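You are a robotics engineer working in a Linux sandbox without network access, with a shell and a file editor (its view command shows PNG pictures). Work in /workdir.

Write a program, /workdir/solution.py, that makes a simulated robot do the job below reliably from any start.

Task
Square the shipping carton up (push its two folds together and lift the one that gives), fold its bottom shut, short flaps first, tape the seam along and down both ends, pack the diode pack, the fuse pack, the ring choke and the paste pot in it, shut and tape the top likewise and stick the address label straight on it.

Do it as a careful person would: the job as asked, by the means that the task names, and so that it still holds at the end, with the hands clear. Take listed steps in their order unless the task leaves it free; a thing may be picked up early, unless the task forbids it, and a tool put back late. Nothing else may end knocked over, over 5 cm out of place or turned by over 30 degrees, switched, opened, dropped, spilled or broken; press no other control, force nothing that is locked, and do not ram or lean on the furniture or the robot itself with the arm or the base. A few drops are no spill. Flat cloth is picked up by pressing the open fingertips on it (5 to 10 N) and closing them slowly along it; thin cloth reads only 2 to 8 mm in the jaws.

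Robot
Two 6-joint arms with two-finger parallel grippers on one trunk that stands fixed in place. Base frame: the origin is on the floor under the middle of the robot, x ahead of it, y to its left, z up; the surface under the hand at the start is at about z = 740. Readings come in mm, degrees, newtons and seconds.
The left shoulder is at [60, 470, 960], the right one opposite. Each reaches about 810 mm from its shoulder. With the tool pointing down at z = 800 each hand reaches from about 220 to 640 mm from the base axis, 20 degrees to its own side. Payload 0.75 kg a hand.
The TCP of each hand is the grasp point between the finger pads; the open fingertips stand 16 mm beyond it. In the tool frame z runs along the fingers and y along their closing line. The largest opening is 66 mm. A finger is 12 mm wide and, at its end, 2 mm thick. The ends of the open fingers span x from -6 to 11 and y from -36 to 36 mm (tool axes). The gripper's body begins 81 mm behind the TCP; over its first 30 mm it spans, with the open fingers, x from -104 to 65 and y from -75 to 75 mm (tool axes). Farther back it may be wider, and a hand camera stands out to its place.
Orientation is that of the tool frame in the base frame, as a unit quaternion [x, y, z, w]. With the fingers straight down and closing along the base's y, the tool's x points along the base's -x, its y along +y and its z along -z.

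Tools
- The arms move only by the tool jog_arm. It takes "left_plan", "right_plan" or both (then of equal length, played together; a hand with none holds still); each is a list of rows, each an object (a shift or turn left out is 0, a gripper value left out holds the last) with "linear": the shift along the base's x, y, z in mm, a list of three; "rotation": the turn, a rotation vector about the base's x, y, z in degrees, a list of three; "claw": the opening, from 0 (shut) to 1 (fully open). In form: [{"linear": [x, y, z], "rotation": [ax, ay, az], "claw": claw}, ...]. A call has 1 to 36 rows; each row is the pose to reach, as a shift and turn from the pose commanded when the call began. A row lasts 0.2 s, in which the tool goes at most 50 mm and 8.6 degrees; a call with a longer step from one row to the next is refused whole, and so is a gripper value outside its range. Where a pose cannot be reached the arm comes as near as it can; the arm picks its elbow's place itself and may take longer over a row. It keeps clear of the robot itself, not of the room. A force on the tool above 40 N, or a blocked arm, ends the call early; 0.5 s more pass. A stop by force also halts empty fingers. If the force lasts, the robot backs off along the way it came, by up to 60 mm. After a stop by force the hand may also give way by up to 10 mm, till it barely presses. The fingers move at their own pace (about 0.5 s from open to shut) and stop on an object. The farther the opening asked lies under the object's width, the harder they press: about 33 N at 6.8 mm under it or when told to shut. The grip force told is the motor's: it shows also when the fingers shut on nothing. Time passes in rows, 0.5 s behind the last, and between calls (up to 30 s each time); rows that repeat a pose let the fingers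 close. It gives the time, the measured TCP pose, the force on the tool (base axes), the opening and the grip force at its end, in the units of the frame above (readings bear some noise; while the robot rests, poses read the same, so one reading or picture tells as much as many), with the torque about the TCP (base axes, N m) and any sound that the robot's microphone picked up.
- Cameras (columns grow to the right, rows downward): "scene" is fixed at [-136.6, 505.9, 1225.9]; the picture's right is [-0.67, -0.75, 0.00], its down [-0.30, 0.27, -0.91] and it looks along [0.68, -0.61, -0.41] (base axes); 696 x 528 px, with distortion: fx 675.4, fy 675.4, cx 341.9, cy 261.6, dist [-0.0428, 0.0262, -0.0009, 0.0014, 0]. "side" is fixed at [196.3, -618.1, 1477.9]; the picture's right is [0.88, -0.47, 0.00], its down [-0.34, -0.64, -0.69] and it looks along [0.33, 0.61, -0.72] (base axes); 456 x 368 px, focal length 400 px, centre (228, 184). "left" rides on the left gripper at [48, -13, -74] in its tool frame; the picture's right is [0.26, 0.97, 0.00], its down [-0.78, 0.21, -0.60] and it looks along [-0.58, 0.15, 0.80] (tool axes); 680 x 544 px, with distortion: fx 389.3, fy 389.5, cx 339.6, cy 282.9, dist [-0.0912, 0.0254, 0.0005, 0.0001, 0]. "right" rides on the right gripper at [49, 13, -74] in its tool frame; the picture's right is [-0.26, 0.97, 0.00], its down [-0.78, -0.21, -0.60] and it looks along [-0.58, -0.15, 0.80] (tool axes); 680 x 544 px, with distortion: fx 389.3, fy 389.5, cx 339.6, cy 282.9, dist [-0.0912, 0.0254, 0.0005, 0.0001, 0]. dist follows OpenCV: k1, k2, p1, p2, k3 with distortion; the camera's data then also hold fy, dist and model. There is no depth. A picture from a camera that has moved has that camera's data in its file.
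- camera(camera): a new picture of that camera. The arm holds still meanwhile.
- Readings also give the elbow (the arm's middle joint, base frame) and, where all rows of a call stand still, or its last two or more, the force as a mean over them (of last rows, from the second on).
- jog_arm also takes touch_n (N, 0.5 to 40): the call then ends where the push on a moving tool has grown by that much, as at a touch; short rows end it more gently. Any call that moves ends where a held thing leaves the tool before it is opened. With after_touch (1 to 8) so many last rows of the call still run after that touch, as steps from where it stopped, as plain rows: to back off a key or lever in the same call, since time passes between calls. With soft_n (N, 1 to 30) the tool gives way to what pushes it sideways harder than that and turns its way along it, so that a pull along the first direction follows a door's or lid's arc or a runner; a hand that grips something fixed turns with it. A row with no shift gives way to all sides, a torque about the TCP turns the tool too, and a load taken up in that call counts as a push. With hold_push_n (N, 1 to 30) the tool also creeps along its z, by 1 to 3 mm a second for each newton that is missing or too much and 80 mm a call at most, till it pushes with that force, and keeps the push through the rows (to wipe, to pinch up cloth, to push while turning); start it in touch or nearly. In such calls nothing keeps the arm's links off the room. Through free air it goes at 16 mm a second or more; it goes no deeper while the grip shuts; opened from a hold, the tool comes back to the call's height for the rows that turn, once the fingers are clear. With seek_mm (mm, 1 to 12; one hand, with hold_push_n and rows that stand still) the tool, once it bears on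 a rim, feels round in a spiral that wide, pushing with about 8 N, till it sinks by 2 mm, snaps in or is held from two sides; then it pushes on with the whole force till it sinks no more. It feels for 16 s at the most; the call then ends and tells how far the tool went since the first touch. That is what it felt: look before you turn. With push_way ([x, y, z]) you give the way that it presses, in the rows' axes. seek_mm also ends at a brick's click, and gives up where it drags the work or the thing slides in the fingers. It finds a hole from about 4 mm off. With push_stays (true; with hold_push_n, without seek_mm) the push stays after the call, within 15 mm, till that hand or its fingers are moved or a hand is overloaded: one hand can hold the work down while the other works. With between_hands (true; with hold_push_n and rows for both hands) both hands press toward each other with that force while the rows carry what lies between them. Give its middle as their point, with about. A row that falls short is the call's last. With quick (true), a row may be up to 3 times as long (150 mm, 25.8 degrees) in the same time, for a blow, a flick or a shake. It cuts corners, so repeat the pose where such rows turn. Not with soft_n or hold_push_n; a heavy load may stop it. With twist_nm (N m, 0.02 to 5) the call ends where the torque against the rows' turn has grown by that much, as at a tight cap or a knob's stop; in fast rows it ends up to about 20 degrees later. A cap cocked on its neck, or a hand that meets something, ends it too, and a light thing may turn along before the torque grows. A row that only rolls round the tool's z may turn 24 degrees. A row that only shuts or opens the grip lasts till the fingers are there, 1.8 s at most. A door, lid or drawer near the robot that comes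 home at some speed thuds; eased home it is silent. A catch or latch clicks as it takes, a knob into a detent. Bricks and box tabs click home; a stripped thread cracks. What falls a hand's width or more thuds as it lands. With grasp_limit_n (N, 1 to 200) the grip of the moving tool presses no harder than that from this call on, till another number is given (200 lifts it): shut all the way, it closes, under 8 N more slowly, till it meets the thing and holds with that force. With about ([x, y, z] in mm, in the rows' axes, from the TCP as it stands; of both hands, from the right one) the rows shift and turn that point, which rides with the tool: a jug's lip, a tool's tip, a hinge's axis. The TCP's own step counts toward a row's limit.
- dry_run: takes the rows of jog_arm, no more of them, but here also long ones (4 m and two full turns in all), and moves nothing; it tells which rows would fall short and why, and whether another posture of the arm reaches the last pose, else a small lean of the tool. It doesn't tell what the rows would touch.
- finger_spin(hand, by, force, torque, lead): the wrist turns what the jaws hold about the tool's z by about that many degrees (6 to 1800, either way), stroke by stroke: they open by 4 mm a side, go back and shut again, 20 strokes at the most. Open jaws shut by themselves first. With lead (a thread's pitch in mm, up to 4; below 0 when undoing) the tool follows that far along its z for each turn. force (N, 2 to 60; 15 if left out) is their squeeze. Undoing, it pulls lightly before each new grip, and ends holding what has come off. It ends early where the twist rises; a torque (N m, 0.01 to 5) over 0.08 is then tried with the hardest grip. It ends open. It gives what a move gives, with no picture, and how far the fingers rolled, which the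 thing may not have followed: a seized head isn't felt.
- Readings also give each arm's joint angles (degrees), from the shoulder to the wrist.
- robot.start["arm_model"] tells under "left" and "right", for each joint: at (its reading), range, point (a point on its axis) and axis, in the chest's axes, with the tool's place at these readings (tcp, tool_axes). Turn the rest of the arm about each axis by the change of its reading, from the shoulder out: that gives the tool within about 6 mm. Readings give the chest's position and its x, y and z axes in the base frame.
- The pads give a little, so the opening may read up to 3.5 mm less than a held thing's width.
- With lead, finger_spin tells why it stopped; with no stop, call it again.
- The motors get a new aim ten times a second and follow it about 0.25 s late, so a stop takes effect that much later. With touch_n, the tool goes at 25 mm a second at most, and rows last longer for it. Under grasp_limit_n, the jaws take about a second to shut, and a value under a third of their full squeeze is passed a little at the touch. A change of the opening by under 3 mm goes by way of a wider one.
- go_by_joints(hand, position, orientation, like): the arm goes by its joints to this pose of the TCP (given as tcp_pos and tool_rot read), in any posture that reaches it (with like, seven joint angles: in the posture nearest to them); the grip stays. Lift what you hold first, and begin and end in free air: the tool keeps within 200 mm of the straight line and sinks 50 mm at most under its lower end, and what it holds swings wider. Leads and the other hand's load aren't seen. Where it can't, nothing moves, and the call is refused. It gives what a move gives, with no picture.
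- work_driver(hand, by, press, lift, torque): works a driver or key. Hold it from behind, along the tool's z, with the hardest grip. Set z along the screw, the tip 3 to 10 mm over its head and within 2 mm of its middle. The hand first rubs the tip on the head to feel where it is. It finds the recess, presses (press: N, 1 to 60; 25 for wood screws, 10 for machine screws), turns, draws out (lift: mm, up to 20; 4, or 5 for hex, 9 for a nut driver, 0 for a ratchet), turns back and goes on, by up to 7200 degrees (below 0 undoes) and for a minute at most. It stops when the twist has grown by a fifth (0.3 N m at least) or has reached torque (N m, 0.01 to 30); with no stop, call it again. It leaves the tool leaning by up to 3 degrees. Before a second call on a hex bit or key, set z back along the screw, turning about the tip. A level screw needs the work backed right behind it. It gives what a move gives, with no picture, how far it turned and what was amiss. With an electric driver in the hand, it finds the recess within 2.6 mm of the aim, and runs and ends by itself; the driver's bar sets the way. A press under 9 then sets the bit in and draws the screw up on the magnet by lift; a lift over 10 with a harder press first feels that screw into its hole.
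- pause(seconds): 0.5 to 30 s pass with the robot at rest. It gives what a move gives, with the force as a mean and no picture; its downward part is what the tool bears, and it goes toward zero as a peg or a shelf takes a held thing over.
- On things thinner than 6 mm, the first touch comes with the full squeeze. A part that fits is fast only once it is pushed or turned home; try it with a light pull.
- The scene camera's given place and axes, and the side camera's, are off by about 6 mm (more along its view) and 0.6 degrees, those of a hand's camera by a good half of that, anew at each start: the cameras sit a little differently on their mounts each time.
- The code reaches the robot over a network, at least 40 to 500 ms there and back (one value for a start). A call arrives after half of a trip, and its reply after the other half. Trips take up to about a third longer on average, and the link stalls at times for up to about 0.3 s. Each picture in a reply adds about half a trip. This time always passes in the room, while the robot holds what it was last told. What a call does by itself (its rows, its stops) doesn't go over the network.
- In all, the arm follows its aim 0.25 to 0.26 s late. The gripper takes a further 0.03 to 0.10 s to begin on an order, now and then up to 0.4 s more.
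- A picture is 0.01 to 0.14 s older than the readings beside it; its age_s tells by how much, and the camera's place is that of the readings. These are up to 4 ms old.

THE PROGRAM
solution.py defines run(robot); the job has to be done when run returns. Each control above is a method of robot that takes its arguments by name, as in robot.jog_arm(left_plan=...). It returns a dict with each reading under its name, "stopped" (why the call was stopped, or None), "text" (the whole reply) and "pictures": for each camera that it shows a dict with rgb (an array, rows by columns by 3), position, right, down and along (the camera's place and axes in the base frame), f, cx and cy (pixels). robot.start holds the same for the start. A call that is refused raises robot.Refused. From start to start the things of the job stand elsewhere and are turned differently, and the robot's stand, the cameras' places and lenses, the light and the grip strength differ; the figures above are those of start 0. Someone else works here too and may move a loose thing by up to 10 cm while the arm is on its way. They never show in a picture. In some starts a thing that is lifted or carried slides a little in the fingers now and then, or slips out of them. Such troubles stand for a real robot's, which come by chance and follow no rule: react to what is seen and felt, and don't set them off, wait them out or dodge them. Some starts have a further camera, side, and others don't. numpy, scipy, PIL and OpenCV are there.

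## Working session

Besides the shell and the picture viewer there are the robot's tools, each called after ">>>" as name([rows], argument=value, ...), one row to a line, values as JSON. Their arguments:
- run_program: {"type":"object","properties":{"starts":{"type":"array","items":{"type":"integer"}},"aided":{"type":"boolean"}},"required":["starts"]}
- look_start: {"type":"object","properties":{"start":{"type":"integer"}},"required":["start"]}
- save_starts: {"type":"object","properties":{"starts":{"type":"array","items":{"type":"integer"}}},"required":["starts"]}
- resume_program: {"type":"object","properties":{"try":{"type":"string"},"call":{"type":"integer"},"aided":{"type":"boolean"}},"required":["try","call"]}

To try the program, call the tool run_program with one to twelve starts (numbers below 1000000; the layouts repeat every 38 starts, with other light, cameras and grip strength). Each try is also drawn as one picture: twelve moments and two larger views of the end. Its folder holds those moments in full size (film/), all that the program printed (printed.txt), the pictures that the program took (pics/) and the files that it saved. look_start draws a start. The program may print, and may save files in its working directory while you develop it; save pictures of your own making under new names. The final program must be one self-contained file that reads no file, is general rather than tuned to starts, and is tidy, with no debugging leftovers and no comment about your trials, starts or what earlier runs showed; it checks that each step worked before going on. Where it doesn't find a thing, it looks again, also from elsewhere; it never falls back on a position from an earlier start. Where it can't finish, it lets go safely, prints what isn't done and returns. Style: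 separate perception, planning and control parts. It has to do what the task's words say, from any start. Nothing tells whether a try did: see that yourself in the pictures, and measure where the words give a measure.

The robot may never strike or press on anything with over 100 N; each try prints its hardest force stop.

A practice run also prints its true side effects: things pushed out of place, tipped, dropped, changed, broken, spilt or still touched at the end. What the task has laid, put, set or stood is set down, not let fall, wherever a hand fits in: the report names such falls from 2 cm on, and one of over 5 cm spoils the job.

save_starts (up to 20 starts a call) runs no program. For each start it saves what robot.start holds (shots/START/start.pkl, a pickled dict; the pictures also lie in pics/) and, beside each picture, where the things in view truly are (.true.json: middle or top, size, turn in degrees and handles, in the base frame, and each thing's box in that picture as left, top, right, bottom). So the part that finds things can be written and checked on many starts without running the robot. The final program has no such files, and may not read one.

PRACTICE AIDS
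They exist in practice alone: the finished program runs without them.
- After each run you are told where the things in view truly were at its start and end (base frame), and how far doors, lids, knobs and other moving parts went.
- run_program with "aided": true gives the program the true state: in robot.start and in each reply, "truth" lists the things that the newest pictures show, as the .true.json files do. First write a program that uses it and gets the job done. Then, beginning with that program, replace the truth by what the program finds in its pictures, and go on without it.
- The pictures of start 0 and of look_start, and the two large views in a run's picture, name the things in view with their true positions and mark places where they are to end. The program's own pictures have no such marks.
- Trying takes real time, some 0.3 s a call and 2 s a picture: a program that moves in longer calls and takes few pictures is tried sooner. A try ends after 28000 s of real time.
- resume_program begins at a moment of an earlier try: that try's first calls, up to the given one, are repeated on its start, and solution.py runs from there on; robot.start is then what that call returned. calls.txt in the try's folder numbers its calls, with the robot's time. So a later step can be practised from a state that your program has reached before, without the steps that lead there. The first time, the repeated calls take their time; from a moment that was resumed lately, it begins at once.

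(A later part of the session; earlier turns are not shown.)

```bash
cd /workdir && cat prog/c_perception.py
```

```text
from b_models import *


# ======================================================================================
# Perception: the hand cameras' pictures, their calibration, and models fitted to colours
# ======================================================================================

FOCAL, CENTRE, PICTURE = 365.0, np.array([340.0, 283.0]), (680, 544)


class View:
    """A hand camera's picture, freed of distortion, with the pixels that the arms may hide."""

    def __init__(self, hand, picture, readings, frame, arms):
        self.hand, self.readings, self.frame = hand, readings, frame
        lens = np.array([[picture['f'], 0, picture['cx']], [0, picture.get('fy', picture['f']), picture['cy']], [0, 0, 1]])
        ideal = np.array([[FOCAL, 0, CENTRE[0]], [0, FOCAL, CENTRE[1]], [0, 0, 1]])
        maps = cv2.initUndistortRectifyMap(lens, np.array(picture.get('dist', np.zeros(5)), float), None, ideal, PICTURE, cv2.CV_32FC1)
        self.rgb = cv2.remap(picture['rgb'], *maps, cv2.INTER_LINEAR, borderMode=cv2.BORDER_REPLICATE)
        inside = cv2.remap(np.ones(picture['rgb'].shape[:2], np.uint8), *maps, cv2.INTER_NEAREST)
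        dark = cv2.dilate((cv2.blur(self.rgb, (3, 3)).max(-1) < 75).astype(np.uint8), np.ones((5, 5), np.uint8))
        self.seen = inside > (dark & self.covered(arms))
        red, green, blue = cv2.split(np.log(cv2.GaussianBlur(self.rgb, (0, 0), 0.7).astype(np.float32) + 4))
        self.tints, self.light = np.dstack([red - green, blue - green]), green

    def covered(self, balls):
        """The mask of the pixels in front of which the balls lie."""
        mask = np.zeros(PICTURE[::-1], np.uint8)
        for centre, radius in zip(apply(inverse(self.frame), balls[:, :3]), balls[:, 3]):
            if centre[2] > radius + 25 and np.abs(centre[:2]).max() < 2 * centre[2]:
                pixel = CENTRE + FOCAL * centre[:2] / centre[2]
                cv2.circle(mask, tuple(pixel.astype(int)), int(FOCAL * (radius + 6) * np.linalg.norm(centre) / centre[2] ** 2), 1, -1)
        return mask

    def balance(self, table_tint):
        """From here on colours and brightness are told against the bench mat's."""
        self.tints -= table_tint
        mat = self.seen & (self.like((0, 0), 0.08) > 0.5)
        self.light -= np.percentile(self.light[mat], 60) if mat.sum() > 2000 else 5.0
        return self

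    def like(self, tint, radius):
        """For each pixel, from 0 to 1, whether it has that tint."""
        distance = np.hypot(self.tints[..., 0] - tint[0], self.tints[..., 1] - tint[1])
        return np.clip(0.5 + 2 * (1 - distance / radius), 0, 1)

    def above(self, light):
        return np.clip(0.5 + (self.light - light) / 0.2, 0, 1)

    def project(self, points):
        local = (np.asarray(points, float) - self.frame[:3, 3]) @ self.frame[:3, :3]
        return CENTRE + FOCAL * local[..., :2] / np.maximum(local[..., 2:], 20)

    def rays(self, pixels):
        flat = (np.asarray(pixels, float) - CENTRE) / FOCAL
        rays = np.concatenate([flat, np.ones(flat.shape[:-1] + (1,))], -1) @ self.frame[:3, :3].T
        return rays / np.linalg.norm(rays, axis=-1, keepdims=True)


def find_tracks(views):
    """Spots that several pictures show. For each sighting: the spot's number, the view's, and the pixel."""
    sift, matcher = cv2.SIFT_create(1200, contrastThreshold=0.025, enable_precise_upscale=True), cv2.BFMatcher()
    pixels, looks = [], []
    for view in views:
        mask = cv2.erode(view.seen.astype(np.uint8), np.ones((15, 15), np.uint8))
        spots, described = sift.detectAndCompute(cv2.cvtColor(view.rgb, cv2.COLOR_RGB2GRAY), mask)
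        pixels.append(np.array([spot.pt for spot in spots]).reshape(-1, 2))
        looks.append(np.sqrt(described / described.sum(1, keepdims=True)) if len(spots) > 10 else None)
    starts = np.cumsum([0] + [len(found) for found in pixels])
    pairs = []
    for a, b in itertools.combinations([k for k, look in enumerate(looks) if look is not None], 2):
        matches = np.array([(best.queryIdx, best.trainIdx) for best, second in matcher.knnMatch(looks[a], looks[b], 2)
                            if best.distance < 0.78 * second.distance], int).reshape(-1, 2)
        normal = np.cross(views[a].rays(pixels[a][matches[:, 0]]), unit(views[b].frame[:3, 3] - views[a].frame[:3, 3]))
        matches = matches[np.abs((normal * views[b].rays(pixels[b][matches[:, 1]])).sum(1)) < sin(14)]
        if len(matches) >= 12:
            _, agree = cv2.findEssentialMat(pixels[a][matches[:, 0]], pixels[b][matches[:, 1]], FOCAL, tuple(CENTRE),
                                            cv2.USAC_ACCURATE, 0.999, 1.2)
            if agree is not None and agree.sum() >= 11:
                pairs.append(matches[agree[:, 0] > 0] + starts[[a, b]])
    if not pairs:
        raise Trouble('the pictures share no features')
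    pairs = np.vstack(pairs)
    _, spot = connected_components(coo_matrix((np.ones(len(pairs)), pairs.T), (starts[-1],) * 2), directed=False)
    owner = np.repeat(np.arange(len(views)), np.diff(starts))
    single = np.unique(np.column_stack([spot, owner]), axis=0, return_index=True)[1]
    kept = single[np.bincount(spot[single])[spot[single]] >= 3]
    return np.unique(spot[kept], return_inverse=True)[1], owner[kept], np.vstack(pixels)[kept]


def calibrate(views):
    """Adjusts each arm's joint offsets and camera mount until all the pictures agree.

    Returns offsets and mount by hand, the spots that were found, and the error left in the angles.
    """
    spot, owner, pixels = find_tracks(views)
    count = spot.max() + 1
    prior = np.tile((0.5, 0.5, 0.5, 3, 3, 3, 0.35, 0.35, 0.35, 2.5, 2.5, 2.5), 2) ** -2.0
    values = np.zeros((2, 12))

    def summed(terms):
        total = np.zeros((count,) + terms.shape[1:])
        np.add.at(total, spot, terms)
        return total

    def result():
        return {hand: (row[:6].copy(), MOUNT[hand] @ pose(from_rotvec(row[6:9]), row[9:])) for hand, row in zip(HANDS, values)}

    rays = np.array([views[k].rays(pixel) for k, pixel in zip(owner, pixels)])
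    across = np.eye(3) - rays[:, :, None] * rays[:, None, :]
    origins = np.array([view.frame[:3, 3] for view in views])[owner] + 400 * rays
    across += 0.002 * np.eye(3)
    points = np.linalg.solve(summed(across), summed(across @ origins[..., None]))[..., 0]
    for width in (40, 25, 16, 10, 6, 4, 3, 2, 1.5, 1, 1, 0.8, 0.8, 0.8):
        errors, by_point, by_value = np.zeros((len(spot), 2)), np.zeros((len(spot), 2, 3)), np.zeros((len(spot), 2, 24))
        for k, view in enumerate(views):
            offsets, mount = result()[view.hand]
            view.frame = forward(view.hand, view.readings + offsets) @ mount
            mine, rotation = owner == k, view.frame[:3, :3]
            seen = points[spot[mine]]
            errors[mine] = pixels[mine] - view.project(seen)
            local = apply(inverse(view.frame), seen)
            depth = np.maximum(local[:, 2], 50)[:, None, None]
            by_point[mine] = FOCAL / depth * (rotation.T[:2] - local[:, :2, None] / depth * rotation[:, 2])
            pivots, axes, _ = joint_axes(view.hand, view.readings + offsets)
            pivots, axes = np.vstack([pivots] + [view.frame[:3, 3]] * 3), np.vstack([axes, rotation.T])
            motion = np.concatenate([np.radians(np.cross(axes, seen[:, None] - pivots)),
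                                     np.broadcast_to(rotation.T, (len(seen), 3, 3))], 1)
            first = 12 * HANDS.index(view.hand)
            by_value[mine, :, first:first + 12] = -by_point[mine] @ motion.transpose(0, 2, 1)
        misses = np.linalg.norm(errors, axis=1)
        weights = (1 / (width * (1 + (misses / width) ** 2)) ** 2)[:, None, None]
        point_rows, value_rows = (np.swapaxes(by * weights, 1, 2) for by in (by_point, by_value))
        loose = np.linalg.inv(summed(point_rows @ by_point) + 1e-6 * np.eye(3))
        coupling, pull = summed(value_rows @ by_point), summed(point_rows @ errors[..., None])
        normal = (value_rows @ by_value).sum(0) - (coupling @ loose @ coupling.transpose(0, 2, 1)).sum(0) + np.diag(prior)
        step = np.linalg.solve(normal, (value_rows @ errors[..., None]).sum(0)[:, 0]
                               - (coupling @ loose @ pull).sum(0)[:, 0] - prior * values.ravel())
        values += step.reshape(2, 12)
        points += (loose @ (pull - coupling.transpose(0, 2, 1) @ step[:, None]))[..., 0].clip(-60, 60)
    doubt = np.sqrt(np.diag(np.linalg.inv(normal))).reshape(2, 12)[:, :6].max()
    return result(), points[summed(1.0 * (misses < 1.2)) >= 3], doubt if np.mean(misses < 1.2) > 0.6 else np.inf


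def table_tint(views):
    tints = np.vstack([view.tints[view.seen & (view.light > 4)][::11] for view in views])
    greenness = -tints[:, 0] - 0.3 * tints[:, 1]
    return np.median(tints[(greenness > np.percentile(greenness, 92) - 0.08)], axis=0)


def find_card(spots, table):
    """A block for the leaning instruction card, from the spots that lie in its plane."""
    spots = spots[(spots[:, 2] > table + 25) & (np.abs(spots[:, 0] - 760) < 200)]
    rng = np.random.default_rng(0)
    trials = [(a, unit(np.cross(b - a, c - a) + 1e-9)) for a, b, c in rng.choice(spots, (300, 3))]
    members = [np.abs((spots - point) @ normal) < 3 for point, normal in trials if 0.3 < abs(normal[2]) < 0.7]
    printed = spots[max(members, key=np.sum)]
    normal = np.linalg.svd(printed - printed.mean(0), full_matrices=False)[2][2]
    frame = pose(axes_from(normal * np.sign(normal[2]), Z), printed.mean(0))
    across = np.percentile(apply(inverse(frame), printed)[:, 1], (0.5, 99.5))
    foot = (table - frame[2, 3]) / frame[2, 0]
    spare = max((420 - np.ptp(across)) / 2, 0) + 15
    return [block(frame, (foot - 20, across[0] - spare, -40), (foot + 305, across[1] + spare, 0))]


# Each colour function tells for each pixel whether it speaks for the thing (1) or against it (-1).
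BOARD_TINT, TAPE_TINT, RED_TINT, GREY_TINT = (0.39, -0.27), (0.62, -0.74), (1.2, -0.03), (0.16, 0.1)
DIODE_TINT, FUSE_TINT = (-0.6, 0.75), (1.15, -0.85)


def board_colour(view):
    unsure = np.maximum(view.like(TAPE_TINT, 0.35), view.like(RED_TINT, 0.5))
    return np.minimum(2 * view.like(BOARD_TINT, 0.23) - 1 + unsure, 1) * view.above(-1.6)


def other_than_board(view):
    return 0.5 - view.like(BOARD_TINT, 0.25)


def red_colour(view):
    return 2 * view.like(RED_TINT, 0.6) * view.above(-2.2) - 1


def paper(view):
    return view.like((0.2, 0.05), 0.13) * view.above(0.12)


def label_colour(view):
    return 2 * cv2.morphologyEx(paper(view), cv2.MORPH_CLOSE, np.ones((7, 7), np.uint8)) - 1


def dark_colour(view):
    return view.like(GREY_TINT, 0.11) * (1 - view.above(-0.3)) - view.like((0, 0), 0.09)


def bench_colour(view):
    unsure = np.maximum.reduce([view.like(BOARD_TINT, 0.15), view.like(TAPE_TINT, 0.35), view.like(RED_TINT, 0.6)])
    return 2 * view.like((0, 0), 0.1) * view.above(-1) - 1 + unsure


def tape_colour(view):
    return 2 * view.like(TAPE_TINT, 0.3) - 1


def filled(votes):
    """The patches that have the votes, with their holes filled and with the pixel that blur takes from their edge."""
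    mask = cv2.morphologyEx((votes > 0.5).astype(np.uint8), cv2.MORPH_CLOSE, np.ones((7, 7), np.uint8))
    outlines, _ = cv2.findContours(mask, cv2.RETR_EXTERNAL, cv2.CHAIN_APPROX_SIMPLE)
    return 2 * cv2.dilate(cv2.drawContours(mask, outlines, -1, 1, -1), np.ones((3, 3), np.uint8)).astype(np.float32) - 1


def pack_colour(lit, shaded):
    def colour(view):
        own = np.maximum(view.like(lit, 0.62), view.like(shaded, 0.2) * (1 - view.above(-0.8))) * view.above(-2.2)
        close = cv2.dilate(cv2.erode(own, np.ones((3, 3), np.uint8)), np.ones((45, 45), np.uint8))
        return filled(np.maximum(own, view.like((0.2, 0.05), 0.16) * view.above(0) * close))
    return colour


def choke_colour(view):
    return filled(view.like((0.55, -1.25), 0.8) * view.above(-2.6) * (1 - view.like(FUSE_TINT, 0.3)))


def pot_colour(view):
    """Grey, and lighter than the grey tray if that lies round it."""
    mat = view.like((0, 0), 0.07)
    on_mat = np.clip(4 * cv2.blur(mat, (151, 151)) - 1, 0, 1)
    grey = view.like(GREY_TINT, 0.1 + 0.03 * on_mat) * (1 - mat) * view.seen
    around = cv2.blur(grey * np.clip(view.light + 1, -0.5, 0.5), (151, 151)) - 1 - 0.7 * on_mat
    return 2 * cv2.morphologyEx(grey * view.above(around + 0.23), cv2.MORPH_CLOSE, np.ones((9, 9), np.uint8)) - 1


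def disc(centre, radius, heights):
    return np.array([(centre[0] + radius * cos(a), centre[1] + radius * sin(a), z) for a in range(0, 360, 20) for z in heights])


def brick(low, high):
    return corners(block(WORLD, low, high))


@dataclass
class Looks:
    """How a rigid thing shows: its colour, convex parts in its frame, and the height of its outline."""
    colour: object
    parts: list
    height: float
    period: int = 360
    good_fit: float = 0.5

    @property
    def centre(self):
        return np.append(np.mean([part[:, :2].mean(0) for part in self.parts], axis=0), 0)

    def centred(self):
        return replace(self, parts=[part - self.centre for part in self.parts])


def pack_looks(name, *tints):
    return Looks(pack_colour(*tints), [corners(standing(WORLD, GOODS[name]))], GOODS[name][2] * 0.7, 180, 0.45)


LOOKS = {'diode pack': pack_looks('diode pack', DIODE_TINT, (-0.08, 0.4)), 'fuse pack': pack_looks('fuse pack', FUSE_TINT, FUSE_TINT),
         'ring choke': Looks(choke_colour, [disc((0, 0), 22, (3, 21))], 14, 10, 0.42),
         'paste pot': Looks(pot_colour, [disc((0, 0), 22.5, (6, 30))], 25, 10, 0.45),
         'label': Looks(label_colour, [corners(standing(WORLD, np.append(LABEL_SIZE, 0.3)))], 0, 180),
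         'tray': Looks(dark_colour, [corners(standing(WORLD, TRAY_SIZE))], 8, 180),
         'feeder': Looks(dark_colour, [corners(standing(WORLD, FEEDER_SIZE))], 55, 180, 0.35),
         'gun': Looks(red_colour, [disc((-107, 59), 36.7, (23.5,)), brick((-296, 22, -14), (-167, 42, 13))], 15),
         'flat carton': Looks(board_colour, [corners(solid) for solid in flat_carton(WORLD).blocks()], 6, 180)}


def cover(view, parts):
    """A window of the picture and the mask, in it, of the convex parts."""
    outlines = [view.project(part) for part in parts]
    spread = np.vstack(outlines)
    low = np.clip(spread.min(0) - 12, 0, np.subtract(PICTURE, 1)).astype(int)
    high = np.clip(spread.max(0) + 12, low + 1, PICTURE).astype(int)
    mask = np.zeros((high - low)[::-1], np.uint8)
    for outline in outlines:
        cv2.fillConvexPoly(mask, cv2.convexHull(((outline - low) * 8).astype(np.int32)), 1, cv2.LINE_8, 3)
    return np.s_[low[1]:high[1], low[0]:high[0]], mask


def fit(views, colour, shape, steps, rounds=6):
    """The values, sought from zero on, at which the parts shape(values) cover the colour best.

    Also returns how well they do: the agreement just inside and outside the outline, from -1 to 1.
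    """
    maps = [(colour(view) * view.seen).astype(np.float32) for view in views]

    def score(values):
        parts = shape(values)
        covers = [cover(view, parts) for view in views]
        return sum(cv2.mean(votes[window], mask)[0] * cv2.countNonZero(mask) for votes, (window, mask) in zip(maps, covers))

    values, steps = np.zeros(len(steps)), np.array(steps, float)
    best = score(values)
    for _ in range(rounds):
        for _ in range(8):
            start = values
            for step in np.diag(steps)[steps > 0]:
                for trial in (values + step, values - step):
                    if (found := score(trial)) > best:
                        values, best = trial, found
                        break
            if values is start:
                break
            if (found := score(2 * values - start)) > best:
                values, best = 2 * values - start, found
        steps /= 2
    inside, outside = [], []
    for view, votes in zip(views, maps):
        window, mask = cover(view, shape(values))
        rim, seen = np.ones((11, 11), np.uint8), view.seen[window]
        inside.append(votes[window][seen & (mask > cv2.erode(mask, rim))])
        outside.append(votes[window][seen & (mask < cv2.dilate(mask, rim))])
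    inside, outside = np.concatenate(inside), np.concatenate(outside)
    return values, (inside.mean() - outside.mean()) / 2 if min(len(inside), len(outside)) > 250 else -1.0


def nudged(frame, values):
    """The frame shifted along x and y, turned about the vertical, and raised."""
    return pose(rot_z(values[2]) @ frame[:3, :3], frame[:3, 3] + (values[0], values[1], values[3] if len(values) > 3 else 0))


def search(views, looks, near, reach, swing):
    """The likeliest place within reach and swing of the frame near, from a map as seen from above."""
    cell, size = 4.0, max(np.abs(np.vstack(looks.parts)[:, :2]).max() * 1.42, 30) + 16
    half, border = int(size / cell), int((reach + size) / cell) + 1
    grid = np.arange(-border, border + 1) * cell
    plane = near[:3, 3] + np.dstack([*np.meshgrid(grid, grid), np.full((len(grid),) * 2, looks.height)])
    votes = counts = 0
    for view in views:
        pixels = view.project(plane).astype(np.float32)
        votes = votes + cv2.remap((looks.colour(view) * view.seen).astype(np.float32), pixels, None, cv2.INTER_LINEAR)
        counts = counts + cv2.remap(view.seen.astype(np.float32), pixels, None, cv2.INTER_LINEAR)
    above = (votes / (counts + 0.3)).astype(np.float32)
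    found = []
    for turned in np.arange(-min(swing, looks.period / 2), min(swing, looks.period / 2 - 1) + 1, 10):
        mask = np.zeros((2 * half + 1,) * 2, np.uint8)
        for part in looks.parts:
            outline = (part @ (rot_z(turned) @ near[:3, :3]).T)[:, :2] / cell + half
            cv2.fillConvexPoly(mask, cv2.convexHull(outline.round().astype(np.int32)), 1)
        rim = cv2.dilate(mask, np.ones((7, 7), np.uint8)) - mask
        match = cv2.matchTemplate(above, (mask / mask.sum() - 0.7 * rim / rim.sum()).astype(np.float32), cv2.TM_CCORR)
        _, best, _, corner = cv2.minMaxLoc(match)
        found.append((best, *(np.array(corner) + half - border) * cell, turned))
    return nudged(near, max(found)[1:])


def locate(views, name, near, reach=130, swing=180, rise=0):
    """The frame of a rigid thing and how well it fits; with rise its height is measured too."""
    if not views:
        return near, -1.0
    looks, centre = LOOKS[name].centred(), pose(None, LOOKS[name].centre)
    start = search(views, looks, near @ centre, reach, swing) if reach else near @ centre
    values, quality = fit(views, looks.colour, lambda v: [apply(nudged(start, v), part) for part in looks.parts],
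                          (6, 6, 4 * (looks.period > 10), rise), 5)
    return nudged(start, values) @ inverse(centre), quality


def giving_way(views, middle):
    """The flat carton's frame with x toward the fold that gives: the slots of its upper side lie nearer the other."""
    def light(along):
        slot = [(along, side * across, 11) for side in (-1, 1) for across in range(55, 111, 2)]
        lines = [np.concatenate([seen_values(view, view.light, apply(middle, np.add(slot, shift * X))) for view in views])
                 for shift in range(-6, 7)]
        return min(line.mean() if len(line) > 10 else np.nan for line in lines)
    return middle @ flat_pose(0, 0, 0, 180) if light(30) < light(-30) - 0.25 else middle


def locate_carton(views, carton, flaps=()):
    """The carton as the views show it, and how well it fits; the named up flaps are measured too."""
    def changed(start, values):
        return replace(start, frame=nudged(start.frame, values[:3]),
                       up=tuple(np.clip(start.up + values[4:], -60, 92).tolist())).skewed(start.skew + values[3])

    def fitted(start, steps, rounds):
        values, quality = fit(views, board_colour, lambda v: [corners(solid) for solid in changed(start, v).blocks()], steps, rounds)
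        return changed(start, values), quality

    rough, _ = fitted(carton, (32, 32, 8, 0, 0, 0, 0, 0), 3)
    return fitted(rough, (4, 4, 2, 8 * carton.loose, *(44 * (k in flaps) for k in range(4))), 5)


def taped_way(views, carton):
    """The outline does not tell which end is the taped one, but the tape on the side that faces up does."""
    def shown(state):
        up = state.frame[2, :3].round()
        if up[2] < 0:
            return 0.4
        points = np.linspace((-90, 0, 0), (90, 0, 0), 40) if up[2] else np.linspace((0, 0, -5), (0, 0, -25), 20) + OUTER[0] * up
        return np.nan_to_num(share_of(views, tape_colour, apply(state.frame, points + OUTER[2] * Z)))
    return max(carton, carton.reversed(), key=shown)


def shows_bench(view, edge):
    """For each pixel whether the front part of the bench lies behind it."""
    rays = view.rays(np.dstack(np.meshgrid(*map(np.arange, PICTURE)))) @ edge[:3, :3]
    camera = apply(inverse(edge), view.frame[:3, 3])
    inward = camera[0] + camera[2] * rays[..., 0] / np.maximum(-rays[..., 2], 1e-6)
    return (inward > 5) & (inward < 430)


def disagreement(view, carton, edge):
    """The share of the carton's image that shows the bench, or cardboard that reaches out of it on the bench."""
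    window, part = cover(view, [corners(solid) for solid in carton.blocks()])
    mask, margin = np.zeros(PICTURE[::-1], np.uint8), np.ones((25, 25), np.uint8)
    mask[window] = part
    votes = board_colour(view) * view.seen
    _, patches = cv2.connectedComponents(cv2.morphologyEx((votes > 0.5).astype(np.uint8), cv2.MORPH_OPEN, margin[:11, :11]))
    own = np.isin(patches, patches[(mask > 0) & (patches > 0)]) & shows_bench(view, edge)
    wrong = ((bench_colour(view) * view.seen > 0.5) & (cv2.erode(mask, margin) > 0)) | (own & (cv2.dilate(mask, margin) == 0))
    return wrong.sum() / (((mask > 0) & view.seen).sum() + 30000)


def find_edge(views, table):
    """A frame on the bench's near edge, with x pointing inward."""
    ends = np.array([(280, -650, table), (280, 250, table)])

    def parts(values):
        edge = ends + np.outer(np.clip((values[0] + values[1], values[0] - values[1]), -120, 120), X)
        return [np.array([point + depth * X for point in pair for depth in (0, 410 - point[0])])
                for pair in itertools.pairwise(np.linspace(*edge, 7))]

    values, _ = fit(views, bench_colour, parts, (16, 8), 4)
    return flat_pose(280 + values[0], -200, table, atan2(values[1], 450))


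def seen_values(view, image, points):
    """The image's values at those of the points that the view sees."""
    pixels = view.project(points).round().astype(int)
    columns, rows = pixels[((pixels >= 0) & (pixels < PICTURE)).all(1)].T
    return image[rows, columns][view.seen[rows, columns]]


def patch(middle, half, height):
    """Points that fill a level rectangle."""
    return np.array([(middle[0] + x, middle[1] + y, height) for x in range(-half[0], half[0] + 1, 3) for y in range(-half[1], half[1] + 1, 3)])


def share_of(views, colour, points):
    """In what share of the points, as far as the views see them, the colour shows."""
    votes = np.concatenate([seen_values(view, colour(view), points) for view in views])
    return np.mean(votes > 0) if len(votes) > len(points) / 4 else np.nan
```

```bash
cd /workdir && grep -n "^def \|^[A-Z_, ]* = " prog/d_stages.py | head -150; cat tmp/v3.py; cat dev.py; cat build.py
```

```text
8:ENOUGH = 12.0
9:ROLLS = tuple(range(-180, 180, 30))
10:TIP = np.array([(x, y, 16.0) for x in (-2, 8) for y in (-2, 2)])
11:SHANK = np.array([(x, y, 0.0) for x in (-6, 11) for y in (-8, 8)])
39:def plan_hands(scene, samples, cartons, *wishes, touched=('carton', 'table')):
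56:def stances(azimuths, leans, rolls=ROLLS):
62:def lowest(tool):
66:def uppermost(tool, gap):
71:def toward_shoulder(hand, point):
75:def clearance(scene, cartons):
83:def gap_score(gap):
88:def room_score(scene, *cartons):
92:def passage(scene, way):
98:def slides(start, goal):
107:def best_slide(scene, start, goal):
115:def best_place(carton, seeds, scores, moving=4.0):
150:def grid(xs, ys, yaws):
154:def plan_look(scene, hand, mount, other, point, azimuth, elevation, distance, steady):
179:def plan_retreat(scene, hand, tool, gap, load, other):
192:ROOMY = 230.0    # a feeder this far to the left hinders nothing
195:def feeder_gap(scene, frames):
203:def pushed_side(feeder, shift):
210:def plan_shove(scene, shift):
225:def next_shift(feeder, home):
233:def room_shift(scene):
249:def yielding_scores(scene, carton, home):
255:def plan_drag(scene, way, hands):
275:def leading(stance):
283:def fold_stances(hand):
290:def plan_opening(scene, carton):
308:def plan_overbend(scene, carton):
328:def squaring_scores(scene, carton):
338:def stood_up(scene, carton, x):
343:def squeeze_frame(start, goal):
357:def carry_way(scene, start, goal):
368:def pivoting(rotation, point, normal):
374:def plan_carry(scene, start, goal):
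400:def plan_tumble(scene, carton):
418:def pinches(index):
424:def plan_pinch(scene, way):
437:def best_way(scene, start, goal):
445:def reaching_scores(scene, start, goal):
459:SHORT_FLAP, LONG_FLAP = {'right': 0, 'left': 1}, {'right': 3, 'left': 2}
462:def on_flap(carton, index, radius=50):
473:def deepest_fold(stance):
483:def folding_stances():
487:def plan_short_flaps(scene, carton):
494:def short_flap_scores(scene, carton):
499:def astride_hinge(carton, index):
511:def plan_first_long_flap(scene, carton):
521:def plan_second_long_flap(scene, carton, left):
532:BENCH_GRIP = pose(axes_from(-Z, -X), (-197, 32, -11))   # as deep as the bench lets the fingers go
533:GUN_GRIP = pose(axes_from(-Z, -X), (-200, 32, -35))     # deep enough for the roller's push not to pry the jaws open
534:STANDING_TILT = -41                                     # the gun stands by itself, on its roller and its roll
535:HANGING = 65                                            # the roller's height above the bench while the gun is carried
536:NOSE = np.array([(ROLLER * cos(a), ROLLER * sin(a), -GUN_HALF) for a in range(0, 360, 10)])
539:def gun_on_nose(table, foot, yaw, pitch):
545:def plan_raising(scene, gun):
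561:def plan_standing(scene, near):
574:def seam_frame(carton):
578:def gun_at(carton, along, height, tilt):
582:def gun_wrench(tool, force):
589:def roller_force(tool, moment, way):
595:def gun_way(scene, start, goal, load):
609:def plan_taping(scene, carton):
620:def plan_pressing(scene, carton, taping, bracing):
634:def plan_shutting(scene, carton, left):
643:def taping_scores(scene, carton):
652:def long_flap_scores(scene, carton):
663:SLOTS = {'diode pack': (32, 26), 'ring choke': (22, -43), 'fuse pack': (-32, 36), 'paste pot': (-37, -43)}
664:PACKING_LEAN = 30
667:def grip_of(name, lean, roll, height, offset=0):
673:def turned_goods(name, frame):
678:def plan_taking(scene, hand, name, frame, grips):
696:def taking_gap(name):
700:def handover_spots(scene, name):
711:def plan_handover(scene, name, grips, hand='left'):
723:def handover_grips(scene, name):
730:def packing_grip(name):
735:def slot_of(carton, name):
740:def plan_placing(scene, carton, name):
758:def packing_scores(scene, carton, names):
767:PEELING_GAP = 42.0    # the lower finger passes well under the label's edge
770:def label_grip(frame, along, height, tilt):
774:def plan_peeling(scene):
781:def label_place(carton):
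785:def plan_laying(scene, carton):
798:def labelling_scores(scene, carton):
from sv import *
import glob,c_perception as P
def new(view):
    mat = view.like((0, 0), 0.07)
    radius = FOCAL * 33 / (view.frame[2, 3] - 750)
    wide = (cv2.distanceTransform((cv2.blur(mat,(5,5)) < 0.5).astype(np.uint8), cv2.DIST_L2, 5) > radius) & view.seen
    alone = (cv2.distanceTransform((~wide).astype(np.uint8), cv2.DIST_L2, 5) > 1.4 * radius).astype(np.float32)
    grey = view.like(GREY_TINT, 0.1 + 0.03 * alone) * (1 - mat) * view.seen
    size=(int(4*radius),)*2
    around = cv2.blur(grey * np.clip(view.light + 1, -0.5, 0.5), size) - 1 - 0.7 * alone
    return 2 * cv2.morphologyEx(grey * view.above(around + 0.23), cv2.MORPH_CLOSE, np.ones((9, 9), np.uint8)) - 1
if __name__=='__main__':
  old=LOOKS['paste pot'].colour
  for f in sorted(glob.glob('runs/0[67]*/shots.pkl')):
    run,n=int(f[5:8]),int(f.split('start')[1].split('/')[0])
    if run<68: continue
    V=[v for v in load(run,n,0,60) if v.stage==1 and v.hand=='left' and 'feeder' not in v.tag][:2]
    if len(V)<2 or 'paste pot' not in V[-1].truth: continue
    T=V[-1].truth;t=np.array(T['paste pot']['centre']);c=T['goods tray']['centre'] if 'goods tray' in T else t
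    out=[]
    for fn in (old,new):
        LOOKS['paste pot'].colour=fn
        for vs in (V,V[:1],V[1:]):
            g,q=locate(vs,'paste pot',flat_pose(*c[:2],V[0].scene.table+5,0),95);out.append(f'{np.linalg.norm(g[:2,3]-t[:2]):3.0f}/{q:.2f}')
        out.append('|')
    print(run,n,*out)
import sys, pickle, glob, time, traceback, os
np.set_printoptions(precision=1, suppress=True, linewidth=200)
class Spy:
    """counts calls, keeps pictures and truth"""
    def __init__(s, robot): s.r=robot; s.start=robot.start; s.Refused=robot.Refused; s.n=0; s.truth={}; s.last=robot.start; s.note(robot.start)
    def note(s, rep):
        s.fresh={t['name'].replace('shipping carton','c'):t for t in rep.get('truth') or []}; s.truth.update(s.fresh); s.last=rep
    def __getattr__(s, name):
        def call(**kw):
            rep=getattr(s.r,name)(**kw); s.n+=1; s.note(rep)
            extra=[l for l in rep['text'].split('\n') if not l.startswith(('stops so far','t:','left_','right_','chest','left joints','right joints'))]
            if extra and name!='camera' and extra!=['heard: rip']: print(s.n,'!!',extra)
            return rep
        return call
SHOTS=[]; SPY=None; STAGE=['']; TRACE=open('trace.txt','w',buffering=1) if 'runs' in os.getcwd() else None
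def callers(): return '>'.join(f.name for f in traceback.extract_stack() if f.name not in('run','attempt','<module>','callers','picture','play','call','<listcomp>') and 'solution' in f.filename)
_init=View.__init__
def init(self,hand,picture,readings,frame,arms):
    _init(self,hand,picture,readings,frame,arms)
    p=dict(picture); p['jpg']=cv2.imencode('.png',p.pop('rgb'))[1]
    SHOTS.append(dict(n=SPY.n,stage=STAGE[0],cam=hand,pic=p,frame=frame,arms=arms,readings=readings,truth=dict(SPY.truth),fresh=list(SPY.fresh),tag=callers(),scene=pickle.dumps(plain(JOB.scene)),tint=JOB.rig[hand].tint))
View.__init__=init
_play=Rig.play
def play(self,rows,gaps=None,pushes=None):
    try: _play(self,rows,gaps,pushes)
    finally:
        if TRACE: print(SPY.n,f"t{SPY.last.get('t',0):.0f}",callers(),state(*rows),tr(),things(),file=TRACE)
        if any(k in callers() for k in SETTINGS.get('snap',())) and 'settle' not in callers(): snap()
def snap():
    for cam in SETTINGS.get('cams',('side',)):
        try: cv2.imwrite(f'snap_{SPY.n:03d}_{cam}.png',SPY.camera(camera=cam)['pictures'][cam]['rgb'][...,::-1])
        except SPY.Refused: pass
def things():
    out=''
    for a in JOB.rig.arms.values():
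        name=a.held[0] if a.held else 'gun' if a.hand=='right' and 'gun' in callers() else None
        t=SPY.fresh.get({'gun':'red tape gun','label':'address label'}.get(name,name))
        if t: out+=f" {name}:{np.array(t['centre'],int)}y{t['yaw']:.0f}t{t['tilt']} intool{apply(inverse(a.tool),t['centre']).round().astype(int)}"+(f" M{(a.moment@a.tool[:3,:3])[2]:.2f}" if name=='gun' else '')
    return out+(''.join(' '+l for l in SPY.last['text'].splitlines() if l.startswith('heard')))
Rig.play=play
def plain(x):
    if isinstance(x,(Arm,Rig,Scene,Job,Carton,Eyes)): return ('@',type(x).__name__,{k:plain(v) for k,v in vars(x).items() if k!='robot' and not(k in('scene','rig') and isinstance(x,(Rig,Eyes)))})
    if isinstance(x,dict): return {k:plain(v) for k,v in x.items()}
    if isinstance(x,tuple) and x and isinstance(x[0],Carton): return [plain(v) for v in x]
    return x
def rich(x):
    if isinstance(x,tuple) and len(x)==3 and isinstance(x[0],str) and x[0]=='@':
        o=object.__new__(globals()[x[1]]); vars(o).update({k:rich(v) for k,v in x[2].items()}); return o
    if isinstance(x,dict): return {k:rich(v) for k,v in x.items()}
    if isinstance(x,list): return [rich(v) for v in x]
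    return x
_trouble=Trouble.__init__
def _t(self,*a): _trouble(self,*a); self.where=f'{SPY.n if SPY else 0} {callers()}'
Trouble.__init__=_t
Trouble.__str__=lambda self: f'TROUBLE {self.args[0].args[0] if isinstance(self.args[0],Trouble) else self.args[0]} @ {self.where}'
def tr():
    T=SPY.fresh if SPY else {}
    c=T.get('c')
    return ' '.join(f"{''.join(w[0] for w in k.split()[1:])}={t['now']:.0f}" for k,t in sorted(T.items()) if 'now' in t and abs(t['now'])>1.4 and abs(t['now']-90)>3.5 and (k not in('c back wall','c right wall') or 'c left wall' not in T))+(f" c{np.array(c['centre'],int)}y{c['yaw']:.0f}t{c['tilt']}" if c else '')
def state(*hands):
    g=JOB.rig
    return ' '.join(f'|{h[0]} {apply(g[h].tool,FINGERTIP).round().astype(int)} e{(g[h].tool-g[h].goal)[:3,3].round().astype(int)} F{g[h].force.round().astype(int)} g{g[h].gap:.1f}/{SPY.last.get(h+"_grip_force",0):.0f}' for h in hands).replace('[ ','[').replace('  ',' ')
def dbg(tag, *hands): print(SPY.n if SPY else '',tag,state(*hands),tr())
def mine():
    c=JOB.scene.carton
    return '' if c is None else f"mine{apply(c.frame,(0,-WIDTH/2-1.75,0)).round().astype(int)}y{yaw_of(c.frame):.0f} sk{c.skew:.0f} up{np.array(c.up,int)}"
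_see=Eyes.see_carton
def see(self,*a,**k):
    was=mine(); v=_see(self,*a,**k); print(SPY.n,'  see',was,'->',mine(),'| true',tr()); return v
Eyes.see_carton=see
for _k in ('drag','draw','carry'):
    def _w(self,goal,*a,_f=getattr(Job,_k),_k=_k,**k):
        print(SPY.n,'  '+_k,goal.middle[:2].round(),round(yaw_of(goal.frame))); return _f(self,goal,*a,**k)
    setattr(Job,_k,_w)
TRIES=SETTINGS.get('tries',TRIES)
if os.path.exists('/workdir/patch.py'): exec(open('/workdir/patch.py').read())
def run(robot):
    global SPY, JOB
    sys.stdout=open('out.txt','w',buffering=1); SPY=Spy(robot); JOB=job=Job(SPY); first=0; states={}; t0=time.time()
    if 'resume' in SETTINGS:
        r,first=SETTINGS['resume']; n=os.getcwd().split('start')[-1]; states=pickle.load(open(f'/workdir/runs/{r:03d}_start{n}/states.pkl','rb'))
        SPY.n,was,SPY.truth=states[first]; was=rich(was); vars(job.scene).update(vars(was.scene))
        for h in HANDS: vars(job.rig[h]).update(vars(was.rig[h]))
        vars(job.eyes).update(vars(was.eyes)); vars(job).update({k:v for k,v in vars(was).items() if k not in('rig','scene','eyes')}); job.rig.rng=was.rig.rng; job.rig.take(robot.start)
    try:
        for k,(name,stage) in list(enumerate(job.stages()))[first:SETTINGS.get('until',99)]:
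            if k not in SETTINGS.get('only',range(99)): continue
            states[k]=pickle.loads(pickle.dumps((SPY.n,plain(job),SPY.truth))); STAGE[0]=k; print(f"== {k} {name} call {SPY.n} t{SPY.last.get('t',0):.0f} real {time.time()-t0:.0f}")
            try: job.attempt(stage) if not SETTINGS.get('once') else stage()
            except Trouble as e:
                if k not in SETTINGS.get('goon',()): raise
                print(SPY.n,'SKIPPED',repr(e)); job.give_up()
            states[k+1]=pickle.loads(pickle.dumps((SPY.n,plain(job),SPY.truth)))
            pickle.dump(states,open('states.pkl','wb'))
    except Exception as e:
        print(SPY.n,'FAILED',(repr(e),[f.name for f in traceback.extract_tb(e.__traceback__)[1:]]) if isinstance(e,Trouble) else traceback.format_exc(limit=-4))
        try: job.give_up()
        except Exception as e: print(SPY.n,'give_up FAILED',traceback.format_exc(limit=-2))
    print(f"== end call {SPY.n} t{SPY.last.get('t',0):.0f} real {time.time()-t0:.0f} cpu {time.process_time():.0f}")
    pickle.dump(states,open('states.pkl','wb')); pickle.dump(SHOTS,open('shots.pkl','wb'))
"""build.py [final] | [key=value ...]: writes solution.py; the dev form loads dev.py with those settings."""
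import glob,re,sys
parts=[re.sub(r'^(from [a-z]_\w+ import \*\n)+\s*','',open(p).read()) for p in sorted(glob.glob('/workdir/prog/[a-z]_*.py'))]
code='\n\n'.join(parts)
open('/workdir/tmp/whole.py','w').write(code)
if sys.argv[1:]!=['final']:
    code+=f"\n\nSETTINGS = dict({', '.join(sys.argv[1:])})\n"+open('/workdir/dev.py').read()
open('/workdir/solution.py','w').write(code)
```

```bash
cd /workdir && cat prog/e_control.py
```

```text
from c_perception import *
from d_stages import *


# ======================================================================================
# Control: soft joints, so each aim is offset by sag, friction and the push that is wanted
# ======================================================================================

SAG = np.array([0, 0.13, 0.12, 0.7, 0.3, 0])        # degrees for each N m of the arm's own weight
LAG = np.array([0.12, 0.7, 0.42, 0.15, 0.2, 0.1])   # degrees by which friction holds a joint back
GIVE = np.array([0.7, 0.13, 0.12, 0.7, 0.3, 6])     # degrees for each N m from outside
ROWS_A_CALL, ROW_LIMIT = 36, (48, 8.3)


class Stopped(Trouble):
    """The robot ended a move early."""


def own_weight(hand, joints):
    """The torques that gravity puts on the joints."""
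    points, axes, tcp = joint_axes(hand, joints)
    middles = ((points[1] + points[2]) / 2, (points[2] + points[3]) / 2, points[3] + 70 * unit(tcp - points[3]))
    torques = np.zeros(6)
    for middle, mass, carriers in zip(middles, (0.8, 0.9, 0.8), (2, 3, 6)):
        moments = np.cross(middle - points[:carriers], -9.81e-3 * mass * Z)
        torques[:carriers] += (axes[:carriers] * moments).sum(1)
    return torques


def wrench(force=(0, 0, 0), moment=(0, 0, 0)):
    return np.append(force, moment).astype(float)


class Arm:
    """One arm's calibration, readings and aim. Joint angles are true ones: readings plus offsets."""

    def __init__(self, hand, reply):
        self.hand = hand
        self.offsets, self.mount, self.tint = np.zeros(6), MOUNT[hand], None
        self.release()
        self.read(reply)
        self.opening = self.gap
        self.let_be()

    def read(self, reply):
        """Takes the readings in; the pose, which is told more finely, refines the joint angles."""
        hand = self.hand
        joints = np.delete(np.array(reply[hand + '_joint angles'], float), 2)
        tool = forward(hand, joints)
        rotation = Rotation.from_quat(reply[hand + '_tool_rot']).as_matrix() @ tool[:3, :3].T
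        error = np.append((reply[hand + '_tcp_pos'] - tool[:3, 3]) / 1000, np.radians(to_rotvec(rotation)))
        motion = jacobian(hand, joints)
        weighted = motion.T * np.repeat((5.0, 0.35), 3) ** 2
        self.readings = joints + np.degrees(np.linalg.solve(weighted @ motion + np.eye(6), weighted @ error))
        self.gap = reply[hand + '_finger_gap']
        self.force, self.moment = np.array(reply[hand + '_ft_force']), np.array(reply[hand + '_moment'])

    @property
    def joints(self):
        return self.readings + self.offsets

    @property
    def tool(self):
        return forward(self.hand, self.joints)

    @property
    def goal(self):
        return forward(self.hand, self.target)

    @property
    def camera(self):
        return self.tool @ self.mount

    def tool_balls(self, gap=None):
        return np.vstack([finger_balls(round(self.opening if gap is None else gap)), self.load, body_balls(self.hand)])

    def balls(self, berth=0):
        centres, radii = arm_balls(self.hand, self.target, self.tool_balls())
        return centres, radii + berth

    def aim(self, joints, slack, push):
        """The pose to command so that the arm rests in this posture and pushes as wanted."""
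        joints = joints - self.offsets
        return forward(self.hand, joints - SAG * own_weight(self.hand, joints) + LAG * slack
                       + GIVE * (jacobian(self.hand, joints).T @ push))

    def let_be(self):
        """Takes the place where the arm is as its aim, as the robot does after a stop."""
        self.target, self.slack, self.push = self.joints, np.zeros(6), wrench()
        self.command = self.aim(self.joints, self.slack, self.push)

    def ease(self):
        """Makes the place where the arm is its goal, so that with the next move it pushes no more."""
        with_gun = self.held and self.held[0] == 'gun'
        self.target, self.push = self.joints, gun_wrench(self.tool, 0 * Z) if with_gun else wrench()

    def observe(self, gain):
        """Corrects the idea of the commanded pose by where the free arm has come to rest."""
        self.command = blend(self.command, self.aim(self.joints, self.slack, self.push), gain)

    def hold(self, name, grip):
        self.held, self.load = (name, grip), load_balls(name, grip)

    def release(self):
        self.held, self.load = None, NO_BALLS

    def recalibrate(self, offsets, mount, tint):
        self.target = self.target + offsets - self.offsets
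        self.offsets, self.mount, self.tint = offsets, mount, tint


def holds(arm):
    """Whether the jaws stand as far apart as the held thing is thick; a label is too thin to tell."""
    name = arm.held[0]
    return name == 'label' or arm.gap > (GOODS[name][2] - 8 if name in GOODS else 9)


def playable(steps, commands):
    """The hands' steps, each ending in its aim, with more put in where an aim lies too far from the last."""
    finer, last = {hand: [] for hand in steps}, commands
    for row in zip(*steps.values()):
        aims = {hand: step[-1] for hand, step in zip(steps, row)}
        parts = int(max((np.array(apart(last[hand], aims[hand])) / ROW_LIMIT).max() for hand in steps)) + 1
        for hand, step in zip(steps, row):
            finer[hand] += [(*step[:-1], blend(last[hand], aims[hand], (k + 1) / parts)) for k in range(parts)]
        last = aims
    return finer


class Rig:
    """Both arms and the cameras."""

    def __init__(self, robot, scene):
        self.robot, self.scene = robot, scene
        self.arms = {hand: Arm(hand, robot.start) for hand in HANDS}
        self.heard = ''
        self.rng = np.random.default_rng(0)

    def __getitem__(self, hand):
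        return self.arms[hand]

    def take(self, reply):
        if 'left_tcp_pos' in reply:
            for arm in self.arms.values():
                arm.read(reply)
        self.heard += ''.join(line for line in reply['text'].splitlines() if line.startswith('heard'))
        return reply

    def play(self, rows, gaps=None, pushes=None):
        """Plays postures for one or both hands, while the pushes go over to the new ones."""
        gaps, pushes = gaps or {}, pushes or {}
        count = max(map(len, rows.values()))
        steps = {}
        for hand, way in rows.items():
            arm = self[hand]
            arm.opening = gaps.get(hand, arm.opening)
            last, slack, steps[hand] = arm.target, arm.slack, []
            wanted = np.append(pushes.get(hand, arm.push), np.zeros(3))[:6]
            for joints, push in zip(list(way) + [way[-1]] * (count - len(way)), np.linspace(arm.push, wanted, count + 1)[1:]):
                slack, last = np.clip(slack + (joints - last) / 0.12, -1, 1), joints
                steps[hand].append((joints, slack, push, arm.aim(joints, slack, push)))
        steps = playable(steps, {hand: self[hand].command for hand in rows})
        for first in range(0, max(map(len, steps.values())), ROWS_A_CALL):
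            plans = {}
            for hand in rows:
                arm, part = self[hand], steps[hand][first:first + ROWS_A_CALL]
                claw = {'claw': min(gaps[hand] / FULL_GAP, 1.0)} if hand in gaps else {}
                plans[hand + '_plan'] = [dict(linear=(aim[:3, 3] - arm.command[:3, 3]).tolist(), **claw,
                                              rotation=to_rotvec(aim[:3, :3] @ arm.command[:3, :3].T).tolist())
                                         for *_, aim in part]
            reply = self.take(self.robot.jog_arm(**plans))
            for hand in rows:
                arm = self[hand]
                arm.target, arm.slack, arm.push, arm.command = steps[hand][first:first + ROWS_A_CALL][-1]
            if reply['stopped'] or 'out of reach' in reply['text']:
                for hand in HANDS if reply['stopped'] else rows:
                    self[hand].let_be()
                raise Stopped(reply['stopped'] or 'out of reach')

    def move(self, step=20, turning=6, hold=0, gaps=None, pushes=None, **goals):
        """Straight moves through a pose or a list of poses for each hand, in step with each other."""
        goals = {hand: way if isinstance(way, list) else [way] for hand, way in goals.items()}
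        legs = max(map(len, goals.values()))
        goals = {hand: [self[hand].goal] + way + way[-1:] * (legs - len(way)) for hand, way in goals.items()}
        tools = {hand: [] for hand in goals}
        for leg in range(legs):
            spans = np.array([apart(way[leg], way[leg + 1]) for way in goals.values()]) / (step, turning)
            count = max(int(np.ceil(spans.max() - 0.01)), 1)
            for hand, way in goals.items():
                tools[hand] += [blend(way[leg], way[leg + 1], k / count) for k in range(1, count + 1)]
        rows = {hand: postures(hand, way + way[-1:] * hold) for hand, way in tools.items()}
        for hand, way in rows.items():
            if not np.abs(np.diff(np.vstack([self[hand].target, way]), axis=0)).max() < 90:
                raise Trouble(f'the {hand} arm cannot follow a straight way')
        self.play(rows, gaps, pushes)

    def stay(self, rows, gaps=None, pushes=None):
        """Changes openings or pushes on the spot."""
        self.play({hand: [self[hand].target] * rows for hand in {*(gaps or ()), *(pushes or ())}}, gaps, pushes)

    def travel(self, hand, goal, gap=None, spared=(), hold=0):
        """Goes through free air to a pose or a posture."""
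        arm = self[hand]
        goal = np.asarray(goal, float) if np.ndim(goal) == 1 else postures(hand, goal)
        if not np.isfinite(goal).all():
            raise Trouble(f'a pose is out of the {hand} arm\'s reach')
        balls = arm.tool_balls(None if gap is None else max(gap, arm.opening))
        way = free_way(hand, arm.target, goal, balls, self.scene.blocks(*spared), self[OTHER[hand]].balls(12), self.rng)
        self.play({hand: joint_rows(hand, way) + [goal] * hold}, None if gap is None else {hand: gap})
        arm.observe(0.4)

    def settle(self, *hands, within=1.5, tries=3):
        """Brings free hands closer to their goals."""
        for again in range(tries):
            rows = {}
            for hand in hands:
                arm = self[hand]
                distance, angle = apart(arm.tool, arm.goal)
                if distance > within or angle > 0.8:
                    lack = (arm.target - arm.joints) / LAG
                    overshot = (lack * arm.slack < 0) & (again > 0)     # such a joint has less friction than was allowed for
                    arm.slack = arm.slack + overshot * np.clip(lack, -1, 1)
                    arm.observe(1)
                    rows[hand], arm.target = [arm.target] * 2, arm.joints
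            if not rows:
                return
            self.play(rows)

    def feel_down(self, *hands):
        """Lowers the hands until something holds each of them back."""
        def held_back(arm):
            return (arm.tool - arm.goal)[2, 3] + max(arm.force[2] - 9, 0) / 6 > 3.5

        for _ in range(7):
            sinking = [hand for hand in hands if not held_back(self[hand])]
            if not sinking:
                return
            self.move(step=3, hold=2, **{hand: shifted(self[hand].goal, -4 * Z) for hand in sinking})
        raise Trouble('the fingertips do not meet the bench')

    def wait(self, seconds):
        self.take(self.robot.pause(seconds=seconds))

    def picture(self, hand):
        picture = self.take(self.robot.camera(camera=hand))['pictures'][hand]
        balls = [np.column_stack(arm_balls(arm.hand, arm.joints, arm.tool_balls(arm.gap))) for arm in self.arms.values()]
        view = View(hand, picture, self[hand].readings, self[hand].camera, np.vstack(balls))
        view.seen &= view.covered(np.vstack([moved_balls(arm.tool, arm.load) for arm in self.arms.values()])) == 0
        return view if self[hand].tint is None else view.balance(self[hand].tint)
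```

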